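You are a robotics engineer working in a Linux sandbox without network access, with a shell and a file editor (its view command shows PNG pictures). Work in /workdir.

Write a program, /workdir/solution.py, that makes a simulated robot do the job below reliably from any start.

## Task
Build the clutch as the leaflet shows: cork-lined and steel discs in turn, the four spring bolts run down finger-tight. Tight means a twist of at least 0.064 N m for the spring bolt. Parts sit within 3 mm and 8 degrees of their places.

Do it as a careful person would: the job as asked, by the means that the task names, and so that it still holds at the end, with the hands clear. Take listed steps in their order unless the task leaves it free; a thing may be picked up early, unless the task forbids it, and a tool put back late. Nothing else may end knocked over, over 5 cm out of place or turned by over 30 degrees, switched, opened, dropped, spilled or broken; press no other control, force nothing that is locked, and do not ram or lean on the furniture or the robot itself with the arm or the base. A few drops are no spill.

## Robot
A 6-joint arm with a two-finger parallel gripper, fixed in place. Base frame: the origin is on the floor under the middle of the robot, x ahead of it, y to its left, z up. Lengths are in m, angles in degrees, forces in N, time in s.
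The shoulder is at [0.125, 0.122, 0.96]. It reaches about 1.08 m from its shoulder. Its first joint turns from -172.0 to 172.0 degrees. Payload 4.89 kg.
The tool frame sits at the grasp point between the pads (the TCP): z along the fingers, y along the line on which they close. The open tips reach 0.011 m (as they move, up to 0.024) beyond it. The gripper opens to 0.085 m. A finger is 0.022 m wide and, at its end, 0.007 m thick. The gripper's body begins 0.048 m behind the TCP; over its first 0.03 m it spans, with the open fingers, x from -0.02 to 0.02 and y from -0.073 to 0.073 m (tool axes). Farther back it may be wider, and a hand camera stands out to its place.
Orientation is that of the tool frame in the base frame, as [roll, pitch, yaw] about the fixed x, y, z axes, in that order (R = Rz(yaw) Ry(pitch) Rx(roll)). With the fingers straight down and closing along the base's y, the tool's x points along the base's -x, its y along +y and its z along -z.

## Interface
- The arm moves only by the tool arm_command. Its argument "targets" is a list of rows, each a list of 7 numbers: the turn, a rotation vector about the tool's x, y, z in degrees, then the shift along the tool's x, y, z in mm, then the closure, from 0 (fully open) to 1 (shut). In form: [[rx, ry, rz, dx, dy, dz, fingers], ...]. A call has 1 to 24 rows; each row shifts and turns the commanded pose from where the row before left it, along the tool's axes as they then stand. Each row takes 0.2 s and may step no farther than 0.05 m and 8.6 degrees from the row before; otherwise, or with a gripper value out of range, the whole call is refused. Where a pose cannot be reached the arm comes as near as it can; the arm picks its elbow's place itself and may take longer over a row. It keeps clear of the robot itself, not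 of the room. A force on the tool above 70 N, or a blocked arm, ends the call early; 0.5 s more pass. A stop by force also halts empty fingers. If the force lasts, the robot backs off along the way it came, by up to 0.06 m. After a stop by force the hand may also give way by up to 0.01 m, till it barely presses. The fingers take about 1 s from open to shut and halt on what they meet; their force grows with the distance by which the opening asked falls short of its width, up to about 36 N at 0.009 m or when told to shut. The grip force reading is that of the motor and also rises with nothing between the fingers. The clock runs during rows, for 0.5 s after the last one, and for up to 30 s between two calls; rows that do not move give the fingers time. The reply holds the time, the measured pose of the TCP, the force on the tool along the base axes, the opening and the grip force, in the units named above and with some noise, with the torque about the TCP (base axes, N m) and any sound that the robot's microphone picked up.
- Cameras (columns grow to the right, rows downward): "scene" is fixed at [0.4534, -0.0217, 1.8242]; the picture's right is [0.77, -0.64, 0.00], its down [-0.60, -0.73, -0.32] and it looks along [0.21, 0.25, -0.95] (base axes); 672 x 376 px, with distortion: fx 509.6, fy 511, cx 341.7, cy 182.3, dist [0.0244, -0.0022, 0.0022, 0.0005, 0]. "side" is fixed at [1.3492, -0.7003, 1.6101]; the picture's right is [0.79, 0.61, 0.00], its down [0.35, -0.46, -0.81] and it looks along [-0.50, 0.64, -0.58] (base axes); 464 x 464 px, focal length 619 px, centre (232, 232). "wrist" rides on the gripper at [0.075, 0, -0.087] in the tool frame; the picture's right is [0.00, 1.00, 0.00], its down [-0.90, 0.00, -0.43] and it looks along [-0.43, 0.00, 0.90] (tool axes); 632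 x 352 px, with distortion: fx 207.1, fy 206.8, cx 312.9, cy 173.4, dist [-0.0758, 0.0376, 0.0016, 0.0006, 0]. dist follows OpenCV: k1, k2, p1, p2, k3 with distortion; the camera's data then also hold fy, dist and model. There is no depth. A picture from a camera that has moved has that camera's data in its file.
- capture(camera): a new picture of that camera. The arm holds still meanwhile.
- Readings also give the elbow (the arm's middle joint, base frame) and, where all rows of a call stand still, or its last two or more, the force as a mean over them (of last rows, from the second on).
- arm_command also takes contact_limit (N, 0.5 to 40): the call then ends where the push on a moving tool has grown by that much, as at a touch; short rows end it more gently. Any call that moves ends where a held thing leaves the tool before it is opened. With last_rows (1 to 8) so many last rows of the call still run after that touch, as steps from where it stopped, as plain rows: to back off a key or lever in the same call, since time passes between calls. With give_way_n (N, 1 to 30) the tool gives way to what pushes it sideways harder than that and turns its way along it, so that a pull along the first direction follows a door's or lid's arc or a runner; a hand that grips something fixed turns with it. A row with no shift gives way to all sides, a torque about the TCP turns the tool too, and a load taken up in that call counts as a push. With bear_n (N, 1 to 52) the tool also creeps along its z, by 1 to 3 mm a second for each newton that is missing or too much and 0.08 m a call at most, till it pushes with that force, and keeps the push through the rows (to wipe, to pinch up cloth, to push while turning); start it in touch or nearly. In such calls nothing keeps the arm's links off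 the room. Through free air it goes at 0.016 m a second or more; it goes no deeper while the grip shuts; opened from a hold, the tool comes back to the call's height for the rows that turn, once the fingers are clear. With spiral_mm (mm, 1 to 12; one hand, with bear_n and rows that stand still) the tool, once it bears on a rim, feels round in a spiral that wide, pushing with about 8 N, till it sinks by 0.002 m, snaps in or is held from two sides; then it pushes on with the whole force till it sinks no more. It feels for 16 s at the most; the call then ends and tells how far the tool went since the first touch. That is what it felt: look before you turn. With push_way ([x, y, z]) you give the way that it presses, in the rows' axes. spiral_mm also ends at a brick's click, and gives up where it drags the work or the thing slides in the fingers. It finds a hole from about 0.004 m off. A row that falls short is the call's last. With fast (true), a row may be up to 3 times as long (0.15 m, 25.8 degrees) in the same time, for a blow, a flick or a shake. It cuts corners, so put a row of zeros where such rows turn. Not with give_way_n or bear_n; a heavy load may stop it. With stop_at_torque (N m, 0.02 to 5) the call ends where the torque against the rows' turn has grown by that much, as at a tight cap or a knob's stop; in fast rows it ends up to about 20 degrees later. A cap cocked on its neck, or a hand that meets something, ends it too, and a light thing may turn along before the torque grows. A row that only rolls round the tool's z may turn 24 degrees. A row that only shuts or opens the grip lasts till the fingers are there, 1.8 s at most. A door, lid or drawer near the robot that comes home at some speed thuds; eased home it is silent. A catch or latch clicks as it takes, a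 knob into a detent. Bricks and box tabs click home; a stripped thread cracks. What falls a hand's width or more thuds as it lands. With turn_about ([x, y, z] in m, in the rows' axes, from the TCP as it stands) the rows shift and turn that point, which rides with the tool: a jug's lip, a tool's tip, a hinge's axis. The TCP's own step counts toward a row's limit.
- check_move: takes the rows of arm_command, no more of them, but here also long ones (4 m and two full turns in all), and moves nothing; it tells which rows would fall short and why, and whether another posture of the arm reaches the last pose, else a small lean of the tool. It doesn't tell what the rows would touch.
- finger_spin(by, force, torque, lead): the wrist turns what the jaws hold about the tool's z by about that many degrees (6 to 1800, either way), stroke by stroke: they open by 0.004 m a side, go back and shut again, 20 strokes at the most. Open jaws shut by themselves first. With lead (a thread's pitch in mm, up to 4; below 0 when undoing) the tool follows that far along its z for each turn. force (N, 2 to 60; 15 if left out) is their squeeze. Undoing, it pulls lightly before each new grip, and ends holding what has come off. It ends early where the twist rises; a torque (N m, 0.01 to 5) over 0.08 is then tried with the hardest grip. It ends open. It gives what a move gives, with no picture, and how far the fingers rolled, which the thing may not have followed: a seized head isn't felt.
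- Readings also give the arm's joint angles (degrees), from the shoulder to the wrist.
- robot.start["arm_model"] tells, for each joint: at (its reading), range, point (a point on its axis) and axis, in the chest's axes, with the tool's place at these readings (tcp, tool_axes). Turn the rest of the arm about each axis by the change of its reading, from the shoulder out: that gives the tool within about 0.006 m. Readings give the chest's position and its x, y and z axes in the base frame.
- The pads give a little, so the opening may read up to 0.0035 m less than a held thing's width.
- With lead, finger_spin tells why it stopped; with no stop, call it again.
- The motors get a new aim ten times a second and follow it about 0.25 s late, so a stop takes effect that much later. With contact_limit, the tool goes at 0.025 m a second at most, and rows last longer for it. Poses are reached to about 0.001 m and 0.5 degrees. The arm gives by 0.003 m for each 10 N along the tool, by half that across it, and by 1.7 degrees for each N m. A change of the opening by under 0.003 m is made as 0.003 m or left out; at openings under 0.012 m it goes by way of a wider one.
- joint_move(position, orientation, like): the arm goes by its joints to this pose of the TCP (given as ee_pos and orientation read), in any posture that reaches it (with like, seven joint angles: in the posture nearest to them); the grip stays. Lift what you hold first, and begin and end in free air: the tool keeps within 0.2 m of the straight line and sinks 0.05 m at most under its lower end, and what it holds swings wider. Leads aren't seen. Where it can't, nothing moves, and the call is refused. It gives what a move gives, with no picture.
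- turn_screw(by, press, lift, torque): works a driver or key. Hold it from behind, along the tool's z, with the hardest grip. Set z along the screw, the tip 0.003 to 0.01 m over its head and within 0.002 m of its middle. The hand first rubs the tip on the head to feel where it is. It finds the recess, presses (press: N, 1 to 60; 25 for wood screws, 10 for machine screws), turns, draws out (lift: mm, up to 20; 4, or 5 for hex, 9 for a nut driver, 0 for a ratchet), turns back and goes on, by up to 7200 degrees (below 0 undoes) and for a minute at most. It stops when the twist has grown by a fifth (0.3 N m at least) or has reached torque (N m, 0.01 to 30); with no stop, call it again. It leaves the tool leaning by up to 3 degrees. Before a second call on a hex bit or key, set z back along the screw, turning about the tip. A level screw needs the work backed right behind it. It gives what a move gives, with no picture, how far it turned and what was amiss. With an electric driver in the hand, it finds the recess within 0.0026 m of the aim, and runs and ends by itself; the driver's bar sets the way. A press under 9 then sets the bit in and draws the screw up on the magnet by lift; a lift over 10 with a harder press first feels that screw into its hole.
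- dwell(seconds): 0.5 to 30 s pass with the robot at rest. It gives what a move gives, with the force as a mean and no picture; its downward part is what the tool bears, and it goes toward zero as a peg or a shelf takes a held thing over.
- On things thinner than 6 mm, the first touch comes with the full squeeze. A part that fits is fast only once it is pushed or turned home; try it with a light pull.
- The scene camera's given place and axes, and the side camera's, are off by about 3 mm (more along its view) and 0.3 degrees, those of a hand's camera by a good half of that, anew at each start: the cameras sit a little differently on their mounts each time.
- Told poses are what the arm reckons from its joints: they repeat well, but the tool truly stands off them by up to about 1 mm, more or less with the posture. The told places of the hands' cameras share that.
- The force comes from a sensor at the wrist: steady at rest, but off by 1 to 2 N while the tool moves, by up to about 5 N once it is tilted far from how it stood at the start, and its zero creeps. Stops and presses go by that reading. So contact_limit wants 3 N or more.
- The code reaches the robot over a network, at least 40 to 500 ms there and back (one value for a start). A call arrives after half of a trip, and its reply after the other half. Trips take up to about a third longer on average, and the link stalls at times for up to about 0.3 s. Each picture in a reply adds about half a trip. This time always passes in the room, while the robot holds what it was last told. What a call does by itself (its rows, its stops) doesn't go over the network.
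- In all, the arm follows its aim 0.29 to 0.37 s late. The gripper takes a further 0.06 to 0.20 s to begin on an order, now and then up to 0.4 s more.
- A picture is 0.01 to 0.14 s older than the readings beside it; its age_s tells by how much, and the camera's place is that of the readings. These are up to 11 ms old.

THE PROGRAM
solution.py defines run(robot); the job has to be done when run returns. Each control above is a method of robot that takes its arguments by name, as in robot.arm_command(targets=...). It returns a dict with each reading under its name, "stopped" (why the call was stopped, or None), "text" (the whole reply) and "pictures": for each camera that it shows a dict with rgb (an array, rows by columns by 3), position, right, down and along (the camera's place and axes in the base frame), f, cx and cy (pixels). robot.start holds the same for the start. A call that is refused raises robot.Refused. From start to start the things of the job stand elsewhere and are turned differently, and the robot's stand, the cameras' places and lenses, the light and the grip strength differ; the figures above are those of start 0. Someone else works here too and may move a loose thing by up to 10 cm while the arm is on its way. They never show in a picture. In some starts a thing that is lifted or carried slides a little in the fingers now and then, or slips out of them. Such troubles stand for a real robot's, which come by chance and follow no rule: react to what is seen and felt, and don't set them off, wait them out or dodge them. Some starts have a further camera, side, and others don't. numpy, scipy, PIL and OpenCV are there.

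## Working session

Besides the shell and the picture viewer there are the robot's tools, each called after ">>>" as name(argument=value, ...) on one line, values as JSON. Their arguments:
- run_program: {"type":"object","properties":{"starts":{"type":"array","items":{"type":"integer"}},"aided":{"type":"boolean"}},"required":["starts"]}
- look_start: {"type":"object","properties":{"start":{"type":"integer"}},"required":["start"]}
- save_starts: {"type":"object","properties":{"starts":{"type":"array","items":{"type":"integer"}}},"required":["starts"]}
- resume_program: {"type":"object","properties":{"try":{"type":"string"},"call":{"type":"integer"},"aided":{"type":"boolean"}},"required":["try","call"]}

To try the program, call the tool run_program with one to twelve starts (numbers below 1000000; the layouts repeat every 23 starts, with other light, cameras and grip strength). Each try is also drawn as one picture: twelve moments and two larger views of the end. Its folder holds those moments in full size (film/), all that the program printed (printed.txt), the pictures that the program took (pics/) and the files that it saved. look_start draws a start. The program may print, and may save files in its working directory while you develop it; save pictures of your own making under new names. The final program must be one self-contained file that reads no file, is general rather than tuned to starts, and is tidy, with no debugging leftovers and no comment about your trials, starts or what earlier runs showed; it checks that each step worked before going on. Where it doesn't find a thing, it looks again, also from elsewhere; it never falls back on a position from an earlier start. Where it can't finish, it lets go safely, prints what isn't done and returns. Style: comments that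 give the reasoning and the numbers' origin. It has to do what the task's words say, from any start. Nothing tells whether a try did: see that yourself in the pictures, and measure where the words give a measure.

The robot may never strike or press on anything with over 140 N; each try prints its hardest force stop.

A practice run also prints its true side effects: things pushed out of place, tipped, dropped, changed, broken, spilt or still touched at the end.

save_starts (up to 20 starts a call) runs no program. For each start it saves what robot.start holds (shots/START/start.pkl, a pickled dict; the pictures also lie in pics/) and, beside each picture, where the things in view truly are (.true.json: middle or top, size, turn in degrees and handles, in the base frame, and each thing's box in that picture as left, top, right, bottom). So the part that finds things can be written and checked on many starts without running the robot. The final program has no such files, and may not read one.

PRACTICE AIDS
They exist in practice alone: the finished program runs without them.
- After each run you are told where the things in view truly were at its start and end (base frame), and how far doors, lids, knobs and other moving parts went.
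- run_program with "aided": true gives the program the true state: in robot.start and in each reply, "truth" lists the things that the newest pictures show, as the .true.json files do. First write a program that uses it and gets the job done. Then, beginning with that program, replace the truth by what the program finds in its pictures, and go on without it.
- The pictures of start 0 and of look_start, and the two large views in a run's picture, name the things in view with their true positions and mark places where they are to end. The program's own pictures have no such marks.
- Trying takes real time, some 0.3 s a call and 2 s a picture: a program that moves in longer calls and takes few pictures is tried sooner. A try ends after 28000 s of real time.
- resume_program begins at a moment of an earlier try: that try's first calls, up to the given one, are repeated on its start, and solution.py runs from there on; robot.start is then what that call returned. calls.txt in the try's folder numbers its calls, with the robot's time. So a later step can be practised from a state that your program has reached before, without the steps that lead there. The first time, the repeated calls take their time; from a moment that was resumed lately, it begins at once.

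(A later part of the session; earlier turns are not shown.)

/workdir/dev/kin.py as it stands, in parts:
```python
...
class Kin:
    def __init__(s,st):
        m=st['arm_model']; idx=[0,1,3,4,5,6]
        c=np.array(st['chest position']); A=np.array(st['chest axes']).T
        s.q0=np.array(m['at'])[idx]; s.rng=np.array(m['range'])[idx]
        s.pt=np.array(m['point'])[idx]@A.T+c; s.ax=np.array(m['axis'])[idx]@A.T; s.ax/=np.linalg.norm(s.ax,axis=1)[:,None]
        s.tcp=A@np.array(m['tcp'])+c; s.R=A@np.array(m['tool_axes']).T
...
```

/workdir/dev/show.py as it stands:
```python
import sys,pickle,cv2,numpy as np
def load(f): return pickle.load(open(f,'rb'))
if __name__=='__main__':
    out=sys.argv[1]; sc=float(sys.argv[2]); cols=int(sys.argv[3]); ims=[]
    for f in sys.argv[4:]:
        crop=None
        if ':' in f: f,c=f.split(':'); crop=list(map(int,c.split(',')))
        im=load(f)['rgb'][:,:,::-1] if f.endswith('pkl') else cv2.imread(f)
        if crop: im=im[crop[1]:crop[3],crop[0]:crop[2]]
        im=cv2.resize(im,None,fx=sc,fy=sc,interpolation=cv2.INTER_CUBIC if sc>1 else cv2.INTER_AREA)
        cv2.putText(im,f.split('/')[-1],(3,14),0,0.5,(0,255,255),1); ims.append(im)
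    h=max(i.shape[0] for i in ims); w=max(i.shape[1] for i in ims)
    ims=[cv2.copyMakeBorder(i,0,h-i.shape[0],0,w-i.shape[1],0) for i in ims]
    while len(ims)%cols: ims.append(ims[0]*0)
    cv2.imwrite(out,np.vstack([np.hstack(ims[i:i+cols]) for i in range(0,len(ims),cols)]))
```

>>> run_program(starts=[0])

```text
start 0: the program ran to its end; ended at 74 s after 58 calls; force stops 0; side effects: none; picture: runs/004_start0/film.png
truly, at the start (base frame, m): cork-lined disc middle [0.392, 0.463, 0.819], turned 45.0 degrees; steel disc middle [0.499, 0.357, 0.818], turned 135.0 degrees; cork-lined disc middle [0.414, 0.442, 0.819], turned 45.0 degrees; steel disc middle [0.52, 0.336, 0.818], turned 135.0 degrees; cork-lined disc middle [0.435, 0.421, 0.819], turned 45.0 degrees; steel disc middle [0.541, 0.315, 0.818], turned 135.0 degrees; cork-lined disc middle [0.456, 0.4, 0.819], turned 45.0 degrees; steel disc middle [0.562, 0.294, 0.818], turned -45.0 degrees; cork-lined disc middle [0.477, 0.378, 0.819], turned 45.0 degrees; push piece middle [0.927, -0.165, 0.765], turned 24.0 degrees; release bearing middle [0.869, -0.216, 0.754], turned 91.0 degrees; pressure plate middle [0.851, 0.079, 0.76], turned -44.0 degrees; clutch spring middle [0.921, 0.137, 0.763], turned 102.0 degrees; clutch spring middle [0.887, -0.118, 0.763], turned -145.0 degrees; clutch spring middle [0.518, 0.161, 0.763], turned 2.0 degrees; clutch spring middle [0.983, -0.128, 0.763], turned -7.0 degrees
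truly, at the end (base frame, m): cork-lined disc middle [0.392, 0.463, 0.819], turned 45.0 degrees; steel disc middle [0.499, 0.357, 0.818], turned 135.0 degrees; cork-lined disc middle [0.414, 0.442, 0.819], turned 45.0 degrees; steel disc middle [0.52, 0.336, 0.818], turned 135.0 degrees; cork-lined disc middle [0.435, 0.421, 0.819], turned 45.0 degrees; steel disc middle [0.541, 0.315, 0.818], turned 135.0 degrees; cork-lined disc middle [0.456, 0.4, 0.819], turned 45.0 degrees; steel disc middle [0.562, 0.294, 0.818], turned -45.0 degrees; cork-lined disc middle [0.477, 0.378, 0.819], turned 45.0 degrees; push piece middle [0.927, -0.165, 0.765], turned 24.0 degrees; release bearing middle [0.869, -0.216, 0.754], turned 91.0 degrees; pressure plate middle [0.851, 0.079, 0.76], turned -44.0 degrees; clutch spring middle [0.921, 0.137, 0.763], turned 102.0 degrees; clutch spring middle [0.887, -0.118, 0.763], turned -145.0 degrees; clutch spring middle [0.518, 0.161, 0.763], turned 2.0 degrees; clutch spring middle [0.983, -0.128, 0.763], turned -7.0 degrees
b0 [0.7011 0.2134 0.8893] [11.8, 43.7, 0.0, 64.5, 86.4, 103.4, -30.7] (array([-0.3, -0.1,  0.1]), array([0.19, 0.19, 0.07]))
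b30 [0.6807 0.1933 0.898 ] [4.4, 26.1, 0.0, 96.1, 125.8, 87.2, -40.4] (array([-0.5,  0. ,  0.2]), array([-0.21, -0.07, -0.22]))
b55 [0.6587 0.1701 0.8987] [-5.5, 19.5, 0.0, 117.4, 156.7, 67.4, -46.6] (array([ 0.7,  0. , -0.2]), array([ 0.13, -0.01,  0.15]))
b80 [0.628  0.1411 0.8835] [-18.0, 26.9, 0.0, 133.7, 193.4, 43.4, -48.3] (array([-0.5,  0.5, -0.2]), array([ 0.15,  0.01, -0.24]))
b90 [0.6098 0.1214 0.8503] [-24.5, 39.5, 0.0, 137.2, 212.6, 32.4, -49.5] (array([-0. , -0.5, -0.1]), array([-0.3 ,  0.12,  0.23]))
bu45 [0.6903 0.1745 0.9026] [-2.6, 30.7, 0.0, 86.0, 105.7, 73.4, -124.2] (array([ 0.2,  0.1, -0.8]), array([0.17, 0.1 , 0.  ]))
d0 [0.5961 0.2607 0.92  ] [3.8, 26.2, 0.0, 90.4, 95.9, 67.9, -135.2] (array([ 0.6,  0.2, -0.3]), array([ 0.22,  0.34, -0.15]))
d1 [0.4533 0.3545 0.9176] [23.0, 6.1, 0.0, 130.2, 159.0, 80.9, -20.5] (array([-0. ,  0.2, -0.2]), array([-0.08,  0.21,  0.34]))
d2 [0.3645 0.4908 0.9143] [56.5, 23.9, 0.0, 98.9, 116.3, 118.9, 103.2] (array([ 0.2,  0.1, -0.3]), array([ 0.07,  0.07, -0.1 ]))
d3 [0.4013 0.3016 0.8719] [4.6, 45.2, 0.0, 158.5, 259.6, 54.9, -21.6] (array([ 0.7,  0. , 17.7]), array([-0.09, -0.23,  0.06]))
pp [0.8342 0.0605 0.8211] [-11.9, 43.4, 0.0, 86.7, 144.5, 69.6, -54.2] (array([ 1.4, -0.3, -0.2]), array([ 0.01, -0.27, -0.08]))
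pp0 [0.8723 0.1004 0.7994] [2.6, 73.1, 0.0, 21.6, 75.6, 107.0, -39.4] (array([-0.2, -0.1,  0.2]), array([-0.19, -0.19,  0.03]))
push [ 0.8885 -0.1931  0.8139] [-26.2, 51.5, 0.0, 73.3, 144.8, 76.0, -33.7] (array([-1.2, -1.3,  0.4]), array([-0.16,  0.38, -0.04]))
push0 [ 0.9167 -0.187   0.819 ] [-19.8, 77.7, 0.0, 9.2, 78.3, 94.9, -29.5] (array([-4.4, -0.7,  0.3]), array([ 0.96, -5.42,  0.1 ]))
spring [0.506  0.1492 0.8031] [-19.1, 30.1, 0.0, 150.9, 204.3, 50.7, -55.7] (array([ 0. ,  0.2, -0.5]), array([ 0.12, -0.02, -0.03]))
bolt [0.6345 0.0051 0.7978] [-30.8, 32.5, 0.0, 129.2, 175.4, 47.2, -70.3] (array([-0.2, -0.2, -0.8]), array([ 0. ,  0. , -0.1]))
bolt0 [0.6682 0.0394 0.7895] [-1.7, 40.5, 0.0, 88.0, 110.4, 108.3, -43.6] (array([-0. ,  0.5,  0.3]), array([-0.13,  0.01, -0.16]))
leaf [0.7965 0.3288 0.9396] [10.3, 37.1, 0.0, 79.4, 137.1, 76.1, -32.3] (array([ 0.4, -0.6, -1. ]), array([ 0.13, -0.01,  0.04]))
```

```bash
cd /workdir; R=runs/004_start0; C=:186,60,446,300; python3 dev/show.py v/a.png 2.5 3 $R/b0.pkl$C $R/b30.pkl$C $R/b55.pkl$C $R/b80.pkl$C $R/b90.pkl$C $R/bu45.pkl$C;  python3 dev/show.py v/b.png 2.5 3 $R/d0.pkl$C $R/d1.pkl$C $R/d2.pkl$C $R/d3.pkl$C $R/pp.pkl$C $R/pp0.pkl$C
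```

```text
(no output)
```

View /workdir/v/a.png

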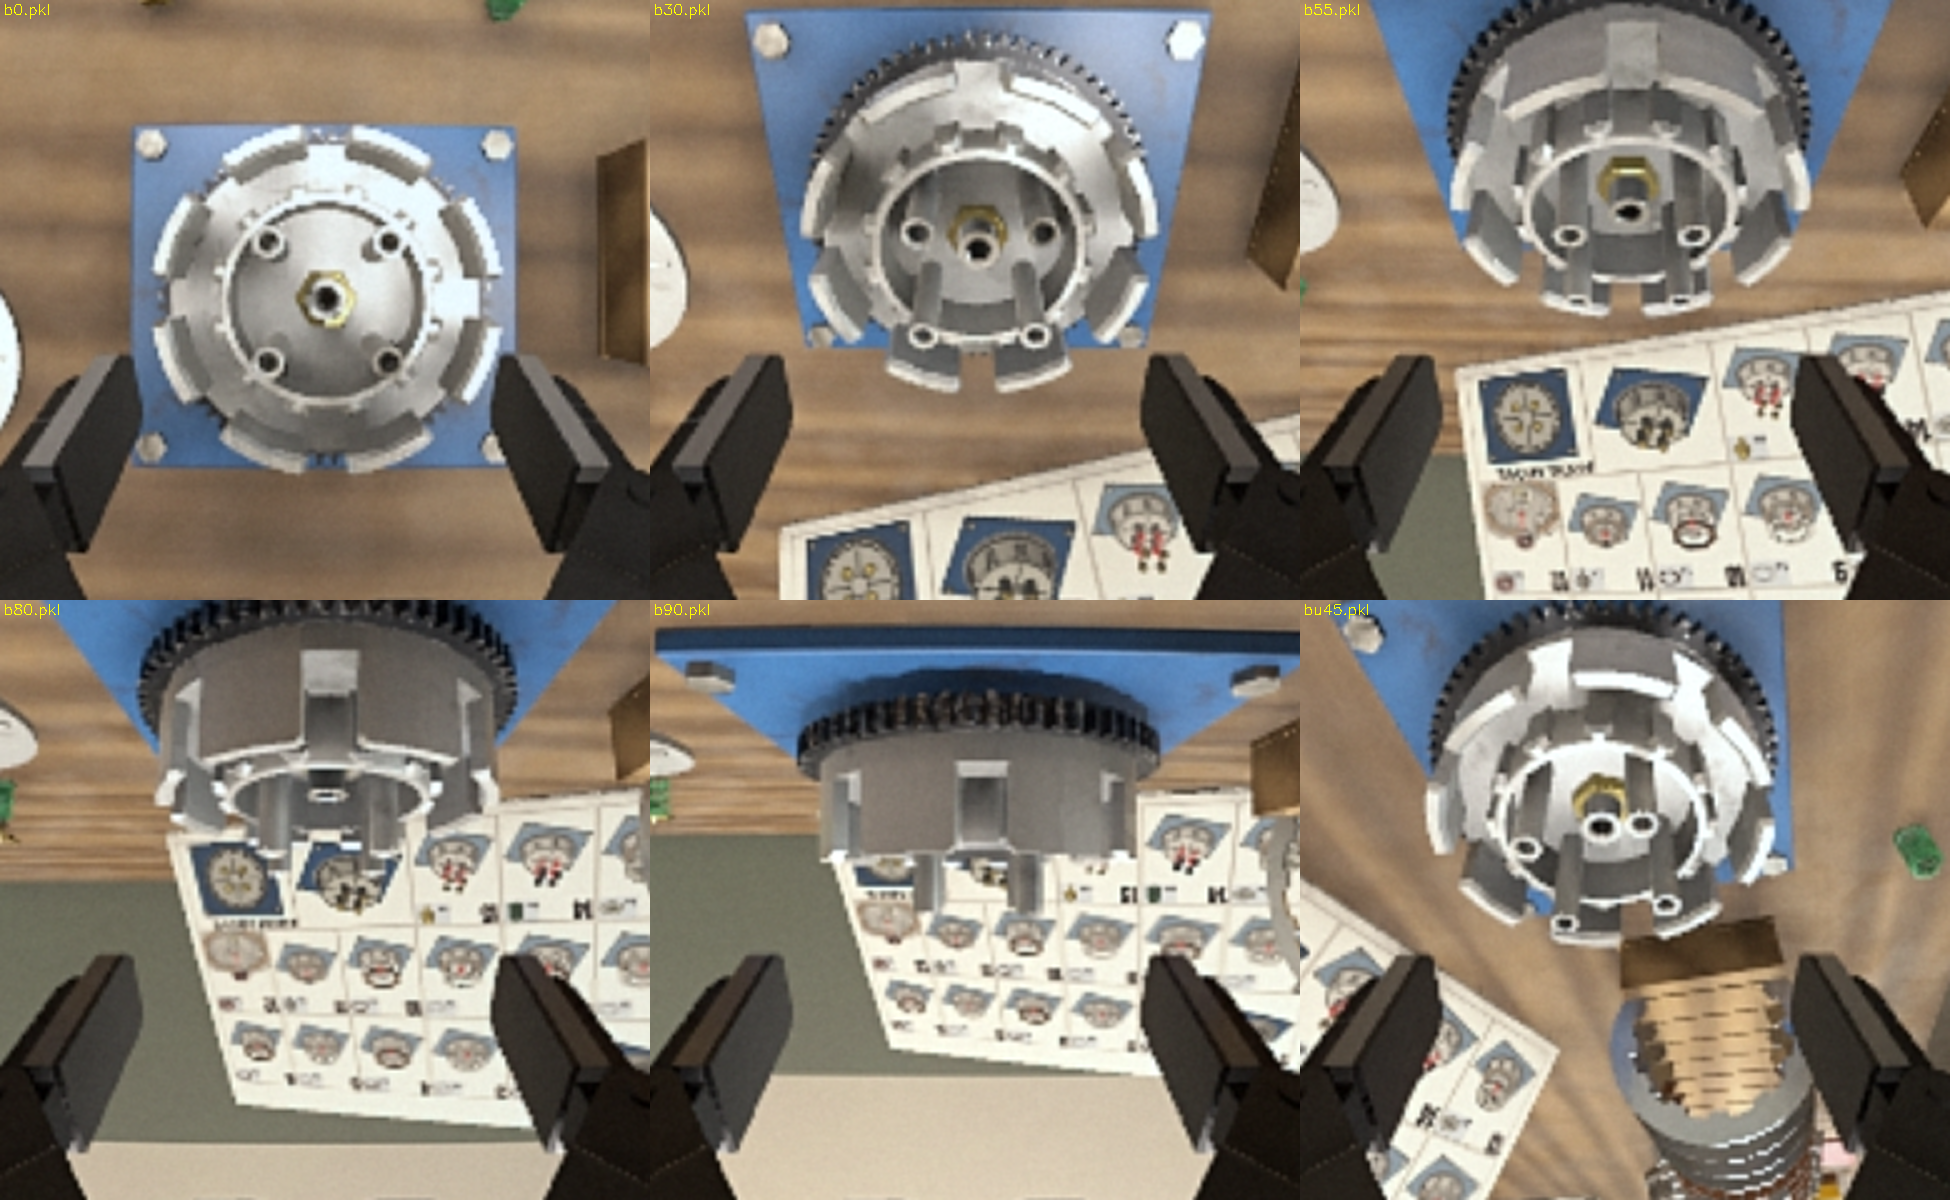

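View /workdir/v/b.png

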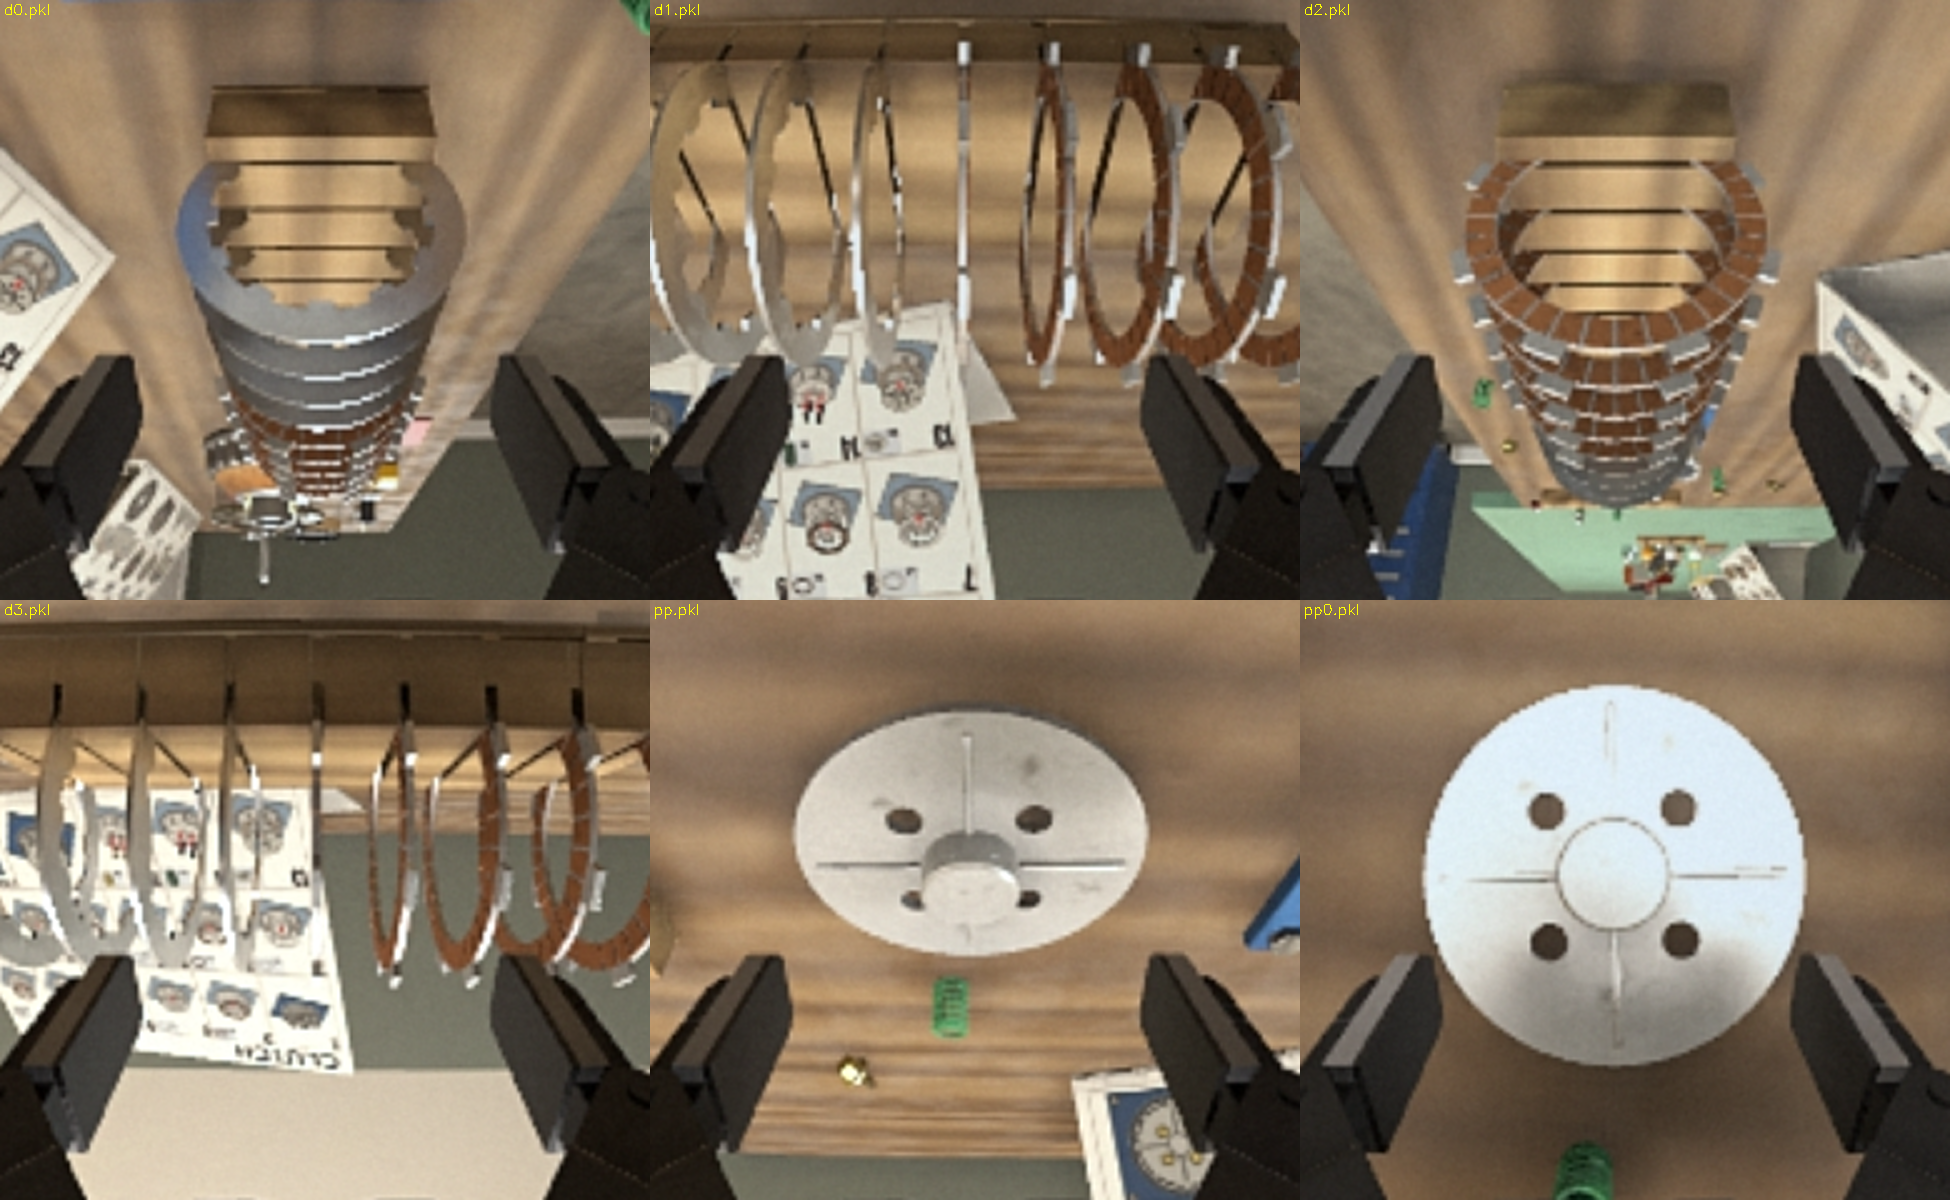

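```bash
cd /workdir; R=runs/004_start0; C=:266,130,366,220; python3 dev/show.py v/a.png 5 3 $R/push.pkl:230,110,400,230 $R/push0.pkl:230,110,400,230 $R/spring.pkl$C $R/bolt.pkl$C $R/bolt0.pkl$C; python3 -c "
import cv2,pickle
im=pickle.load(open('$R/leaf.pkl','rb'))['rgb'][::-1,::-1,::-1]
cv2.imwrite('v/b.png',cv2.resize(im[:330,60:560],None,fx=3,fy=3,interpolation=cv2.INTER_CUBIC))
a=cv2.imread('v/a.png'); cv2.imwrite('v/a.png',cv2.resize(a,None,fx=.7,fy=.7,interpolation=cv2.INTER_AREA))"
```

```text
(no output)
```

View /workdir/v/a.png

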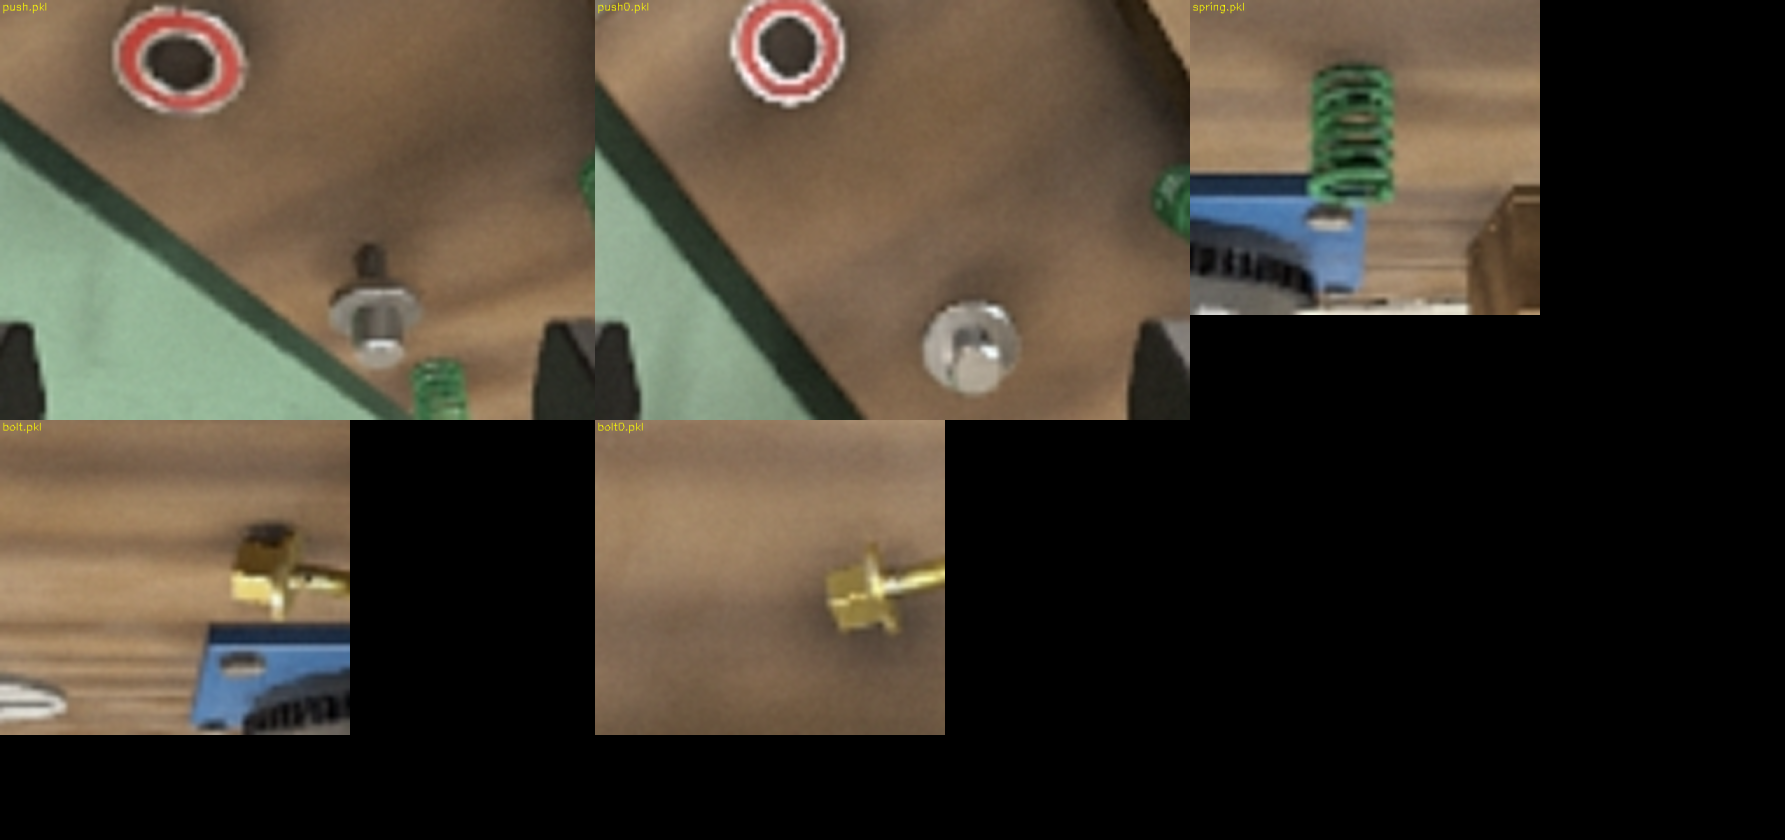

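View /workdir/v/b.png

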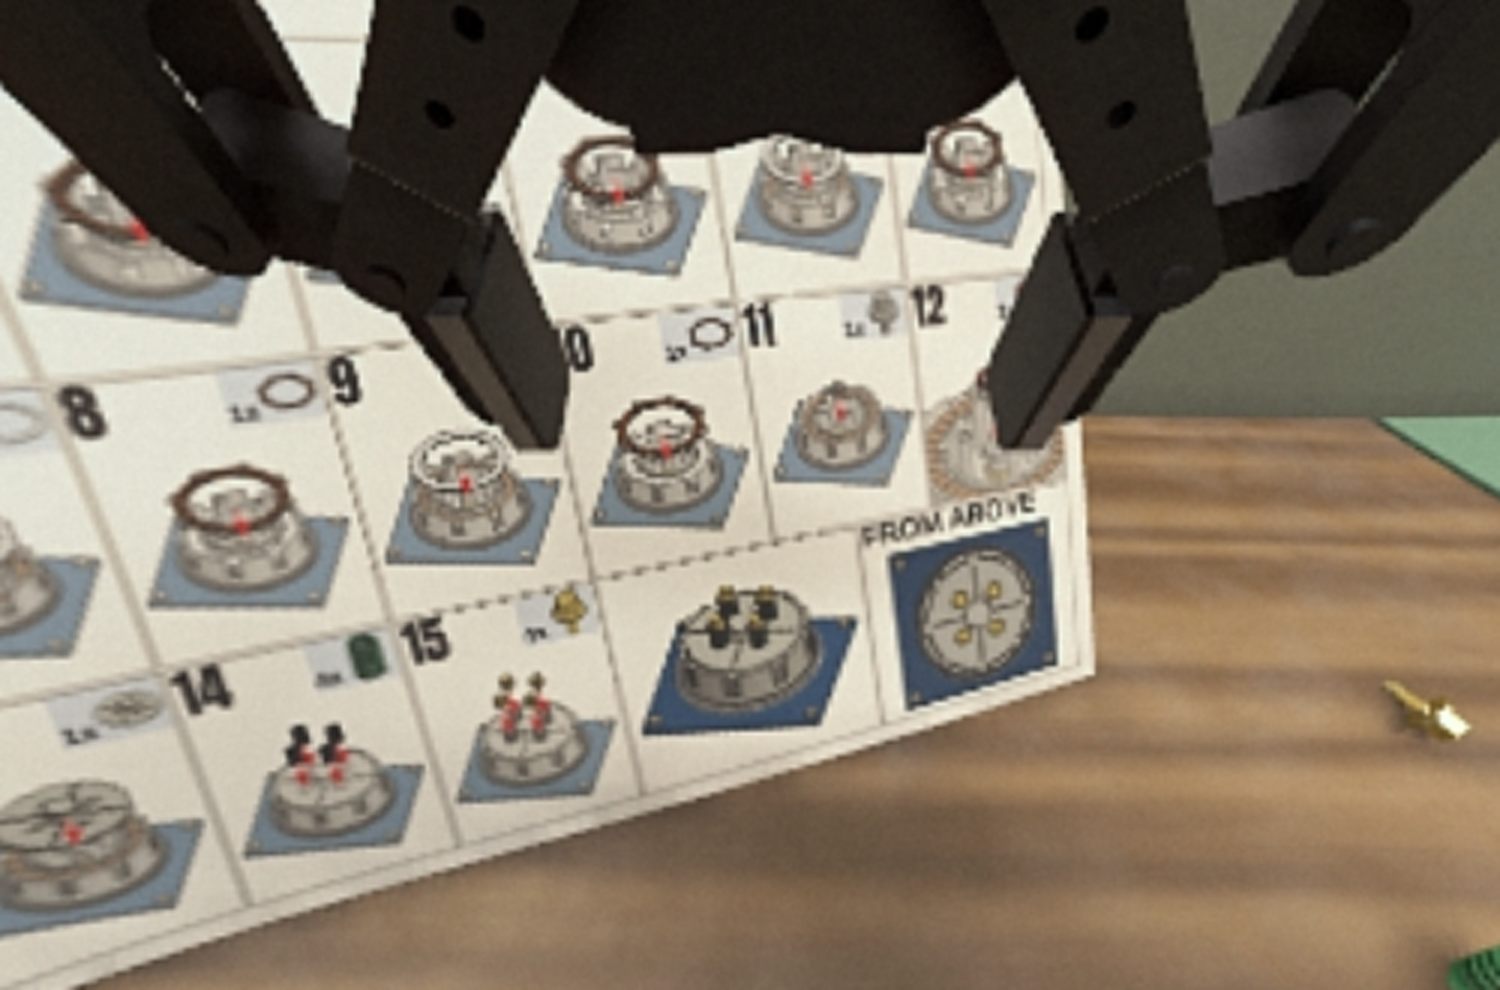

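```bash
cd /workdir; cat > dev/cam.py <<'EOF'
import numpy as np, cv2, pickle
np.set_printoptions(precision=4,suppress=True,linewidth=160)
def load(f): return pickle.load(open(f,'rb'))
class Cam:
    def __init__(s,pic):
        if isinstance(pic,str): pic=load(pic)
        s.pic=pic; s.rgb=pic['rgb']; s.c=np.array(pic['position'],float)
        M=np.array([pic['right'],pic['down'],pic['along']],float); U,_,V=np.linalg.svd(M); s.M=U@V
        s.K=np.array([[pic['f'],0,pic['cx']],[0,pic.get('fy',pic['f']),pic['cy']],[0,0,1.]]); s.d=np.array(pic.get('dist',np.zeros(5)),float)
    def proj(s,P):
        q=(np.asarray(P,float)-s.c)@s.M.T; x=q[...,0]/q[...,2]; y=q[...,1]/q[...,2]; r=x*x+y*y; k1,k2,p1,p2,k3=s.d
        g=1+r*(k1+r*(k2+r*k3))
        return np.stack([s.K[0,0]*(x*g+2*p1*x*y+p2*(r+2*x*x))+s.K[0,2], s.K[1,1]*(y*g+p1*(r+2*y*y)+2*p2*x*y)+s.K[1,2]],-1)-OFF
    def ray(s,uv):
        n=cv2.undistortPoints((np.array(uv,float)+OFF).reshape(-1,1,2),s.K,s.d).reshape(-1,2)
        r=np.column_stack([n,np.ones(len(n))])@s.M; r/=np.linalg.norm(r,axis=1)[:,None]
        return r[0] if np.ndim(uv)==1 else r
    def onz(s,uv,z):
        r=s.ray(uv); return s.c+r*((z-s.c[2])/r[...,2])[...,None]
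    def rect(s,o,ex,ey,half,res):
        hx,hy=(half,half) if np.isscalar(half) else half
        gx=np.arange(-round(hx/res),round(hx/res)+1)*res; gy=np.arange(-round(hy/res),round(hy/res)+1)*res
        P=np.array(o)+gx[None,:,None]*np.array(ex)-gy[:,None,None]*np.array(ey)
        uv=s.proj(P).astype(np.float32)
        return cv2.remap(s.rgb,uv[...,0],uv[...,1],cv2.INTER_CUBIC)
OFF=0.0
def tri(cams,uvs):
    A=np.zeros((3,3));b=np.zeros(3)
    for c,uv in zip(cams,uvs):
        r=c.ray(uv); Q=np.eye(3)-np.outer(r,r); A+=Q; b+=Q@c.c
    P=np.linalg.solve(A,b); return P,np.array([c.proj(P)-uv for c,uv in zip(cams,uvs)])
def grid(im,res,step=0.01):
    im=np.ascontiguousarray(im[:,:,::-1]); h,w=im.shape[:2]; cx,cy=w//2,h//2; o=im.copy(); n=step/res
    for k in range(-40,41):
        x=int(round(cx+k*n)); y=int(round(cy-k*n))
        cv2.line(o,(x,0),(x,h),(0,255,255) if k else (0,0,255),1); cv2.line(o,(0,y),(w,y),(0,255,255) if k else (0,0,255),1)
    im=cv2.addWeighted(im,.7,o,.3,0)
    for k in range(-40,41):
        x=int(round(cx+k*n)); y=int(round(cy-k*n))
        cv2.putText(im,f'{k*step*1000:.0f}',(x-8,10),0,.35,(255,255,255)); cv2.putText(im,f'{k*step*1000:.0f}',(0,y+4),0,.35,(255,255,255))
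    return im
Z=np.array([0,0,1.])
EOF
cat > dev/m1.py <<'EOF'
from cam import *
R='../runs/004_start0/'
C={n:Cam(R+n+'.pkl') for n in 'b0 b30 b55 b80 b90 bu45 d0 d1 d2 d3 pp pp0 push push0 spring bolt bolt0'.split()}
def px(x,y,col,row): return np.array([(x-650*col+.5)/2.5-.5+186,(y-600*row+.5)/2.5-.5+60])
posts={'a':[(269,241),(917,232),(1570,235)],'b':[(389,242),(1043,232),(1693,235)],'c':[(268,362),(923,334),(1576,300)],'d':[(388,362),(1035,334),(1680,299)],'shaft':[(326,298),(979,248),(1629,211)],
 'corner1':[(134,127),(745,9)],'corner2':[(516,127),(1210,9)]}
for k,v in posts.items():
    P,e=tri([C['b0'],C['b30'],C['b55']][:len(v)],[px(*q,i,0) for i,q in enumerate(v)]); print(k,P,e.round(1).ravel())
EOF
cd dev; python3 m1.py
```

```text
a [0.6811 0.1716 0.832 ] [ 0.1  0.   0.1 -0.  -0.2  0. ]
b [0.6536 0.1994 0.8318] [-0.1 -0.  -0.1  0.1  0.1 -0. ]
c [0.7095 0.1995 0.8306] [ 0.1  0.  -0.2 -0.1  0.1  0. ]
d [0.6817 0.2274 0.8303] [-0.   0.1 -0.2 -0.3  0.2  0.1]
shaft [0.681  0.1991 0.8038] [ 0.4 -0.  -0.3  0.  -0.1 -0. ]
corner1 [0.6887 0.0766 0.7536] [ 0.2  0.  -0.3 -0. ]
corner2 [0.5597 0.2062 0.7571] [-0.6  0.1  0.8 -0. ]
```

```bash
cd /workdir/dev; cat > m2.py <<'EOF'
from cam import *
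R='../runs/004_start0/'
C={n:Cam(R+n+'.pkl') for n in 'b0 b30 b55 b80 b90 bu45 d0 d1 d2 d3 pp pp0 push push0 spring bolt bolt0'.split()}
u=np.array([1,-1,0])/2**.5; v=np.array([1,1,0])/2**.5
B=np.array([0.6814,0.1994,0]); r=0.00016
print(C['b90'].c,C['b80'].c)
a=grid(C['b90'].rect(B+0.8*Z,u,Z,(0.075,0.05),r),r)
b=grid(C['b90'].rect(B+0.8*Z-0.0635*v,u,Z,(0.075,0.05),r),r)
c=grid(C['b0'].rect(B+0.811*Z,u,v,0.075,r),r)
d=grid(C['b30'].rect(B+0.811*Z,u,v,0.075,r),r)
cv2.imwrite('../v/a.png',np.vstack([np.hstack([a,b]),np.hstack([c,d])]))
EOF
python3 m2.py
```

```text
[0.5318 0.0427 0.8209] [0.5471 0.0608 0.8725]
```

View /workdir/v/a.png

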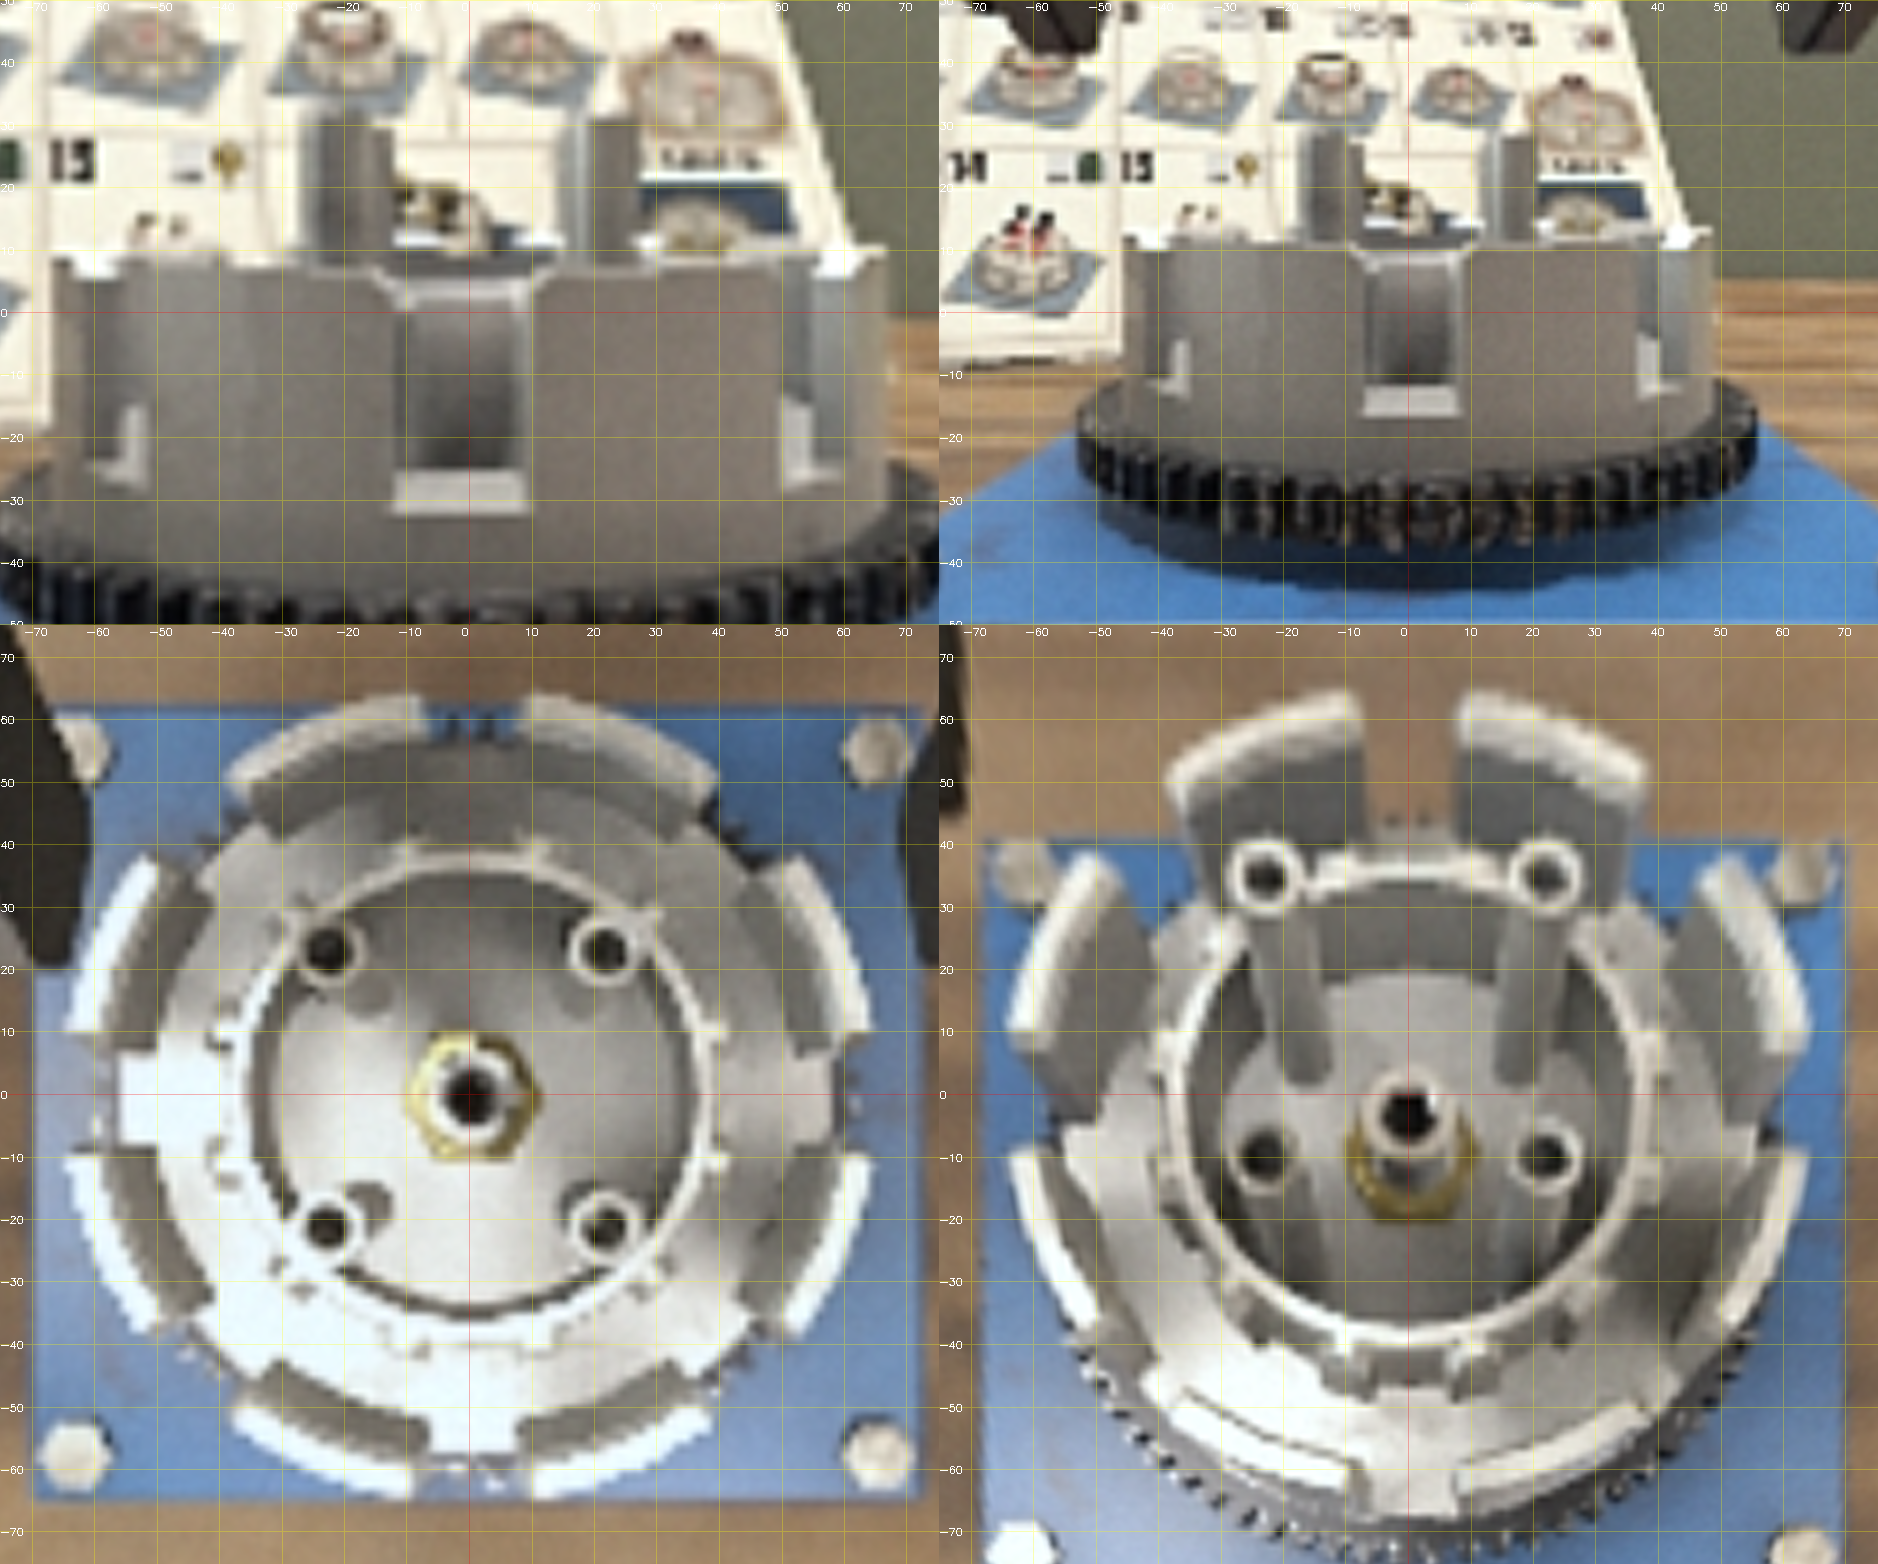

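```bash
cd /workdir/dev; cat > m3.py <<'EOF'
from cam import *
R='../runs/004_start0/'
C={n:Cam(R+n+'.pkl') for n in 'b0 b30 b55 b80 b90 bu45 d0 d1 d2 d3 pp pp0 push push0 spring bolt bolt0'.split()}
u=np.array([1,-1,0])/2**.5; v=np.array([1,1,0])/2**.5
r=0.00018
o=np.array([0.4773,0.3783,0])
a=grid(C['d0'].rect(o+0.121*u+0.818*Z,v,Z,(0.07,0.07),r),r)
b=grid(C['d2'].rect(o-0.1215*u+0.819*Z,v,Z,(0.07,0.07),r),r)
c=grid(C['pp0'].rect([0.851,0.079,0.754],u,v,0.07,r),r)
r2=r/2
def side(n,P):
    d=np.array(P)-C[n].c; d[2]=0; d/=np.linalg.norm(d); e=np.cross(d,Z)
    return grid(C[n].rect(P,e,Z,0.0175,r2),r2,0.005)
d=np.vstack([np.hstack([side('push',[0.927,-0.165,0.765]),side('spring',[0.518,0.161,0.765])]),np.hstack([grid(C['push0'].rect([0.869,-0.216,0.759],u,v,0.0175,r2),r2,0.005),side('pp',[0.851,0.079,0.765])])])
d=cv2.resize(d,c.shape[1::-1])
cv2.imwrite('../v/a.png',np.vstack([np.hstack([a,b]),np.hstack([c,d])]))
EOF
python3 m3.py
```

```text
(no output)
```

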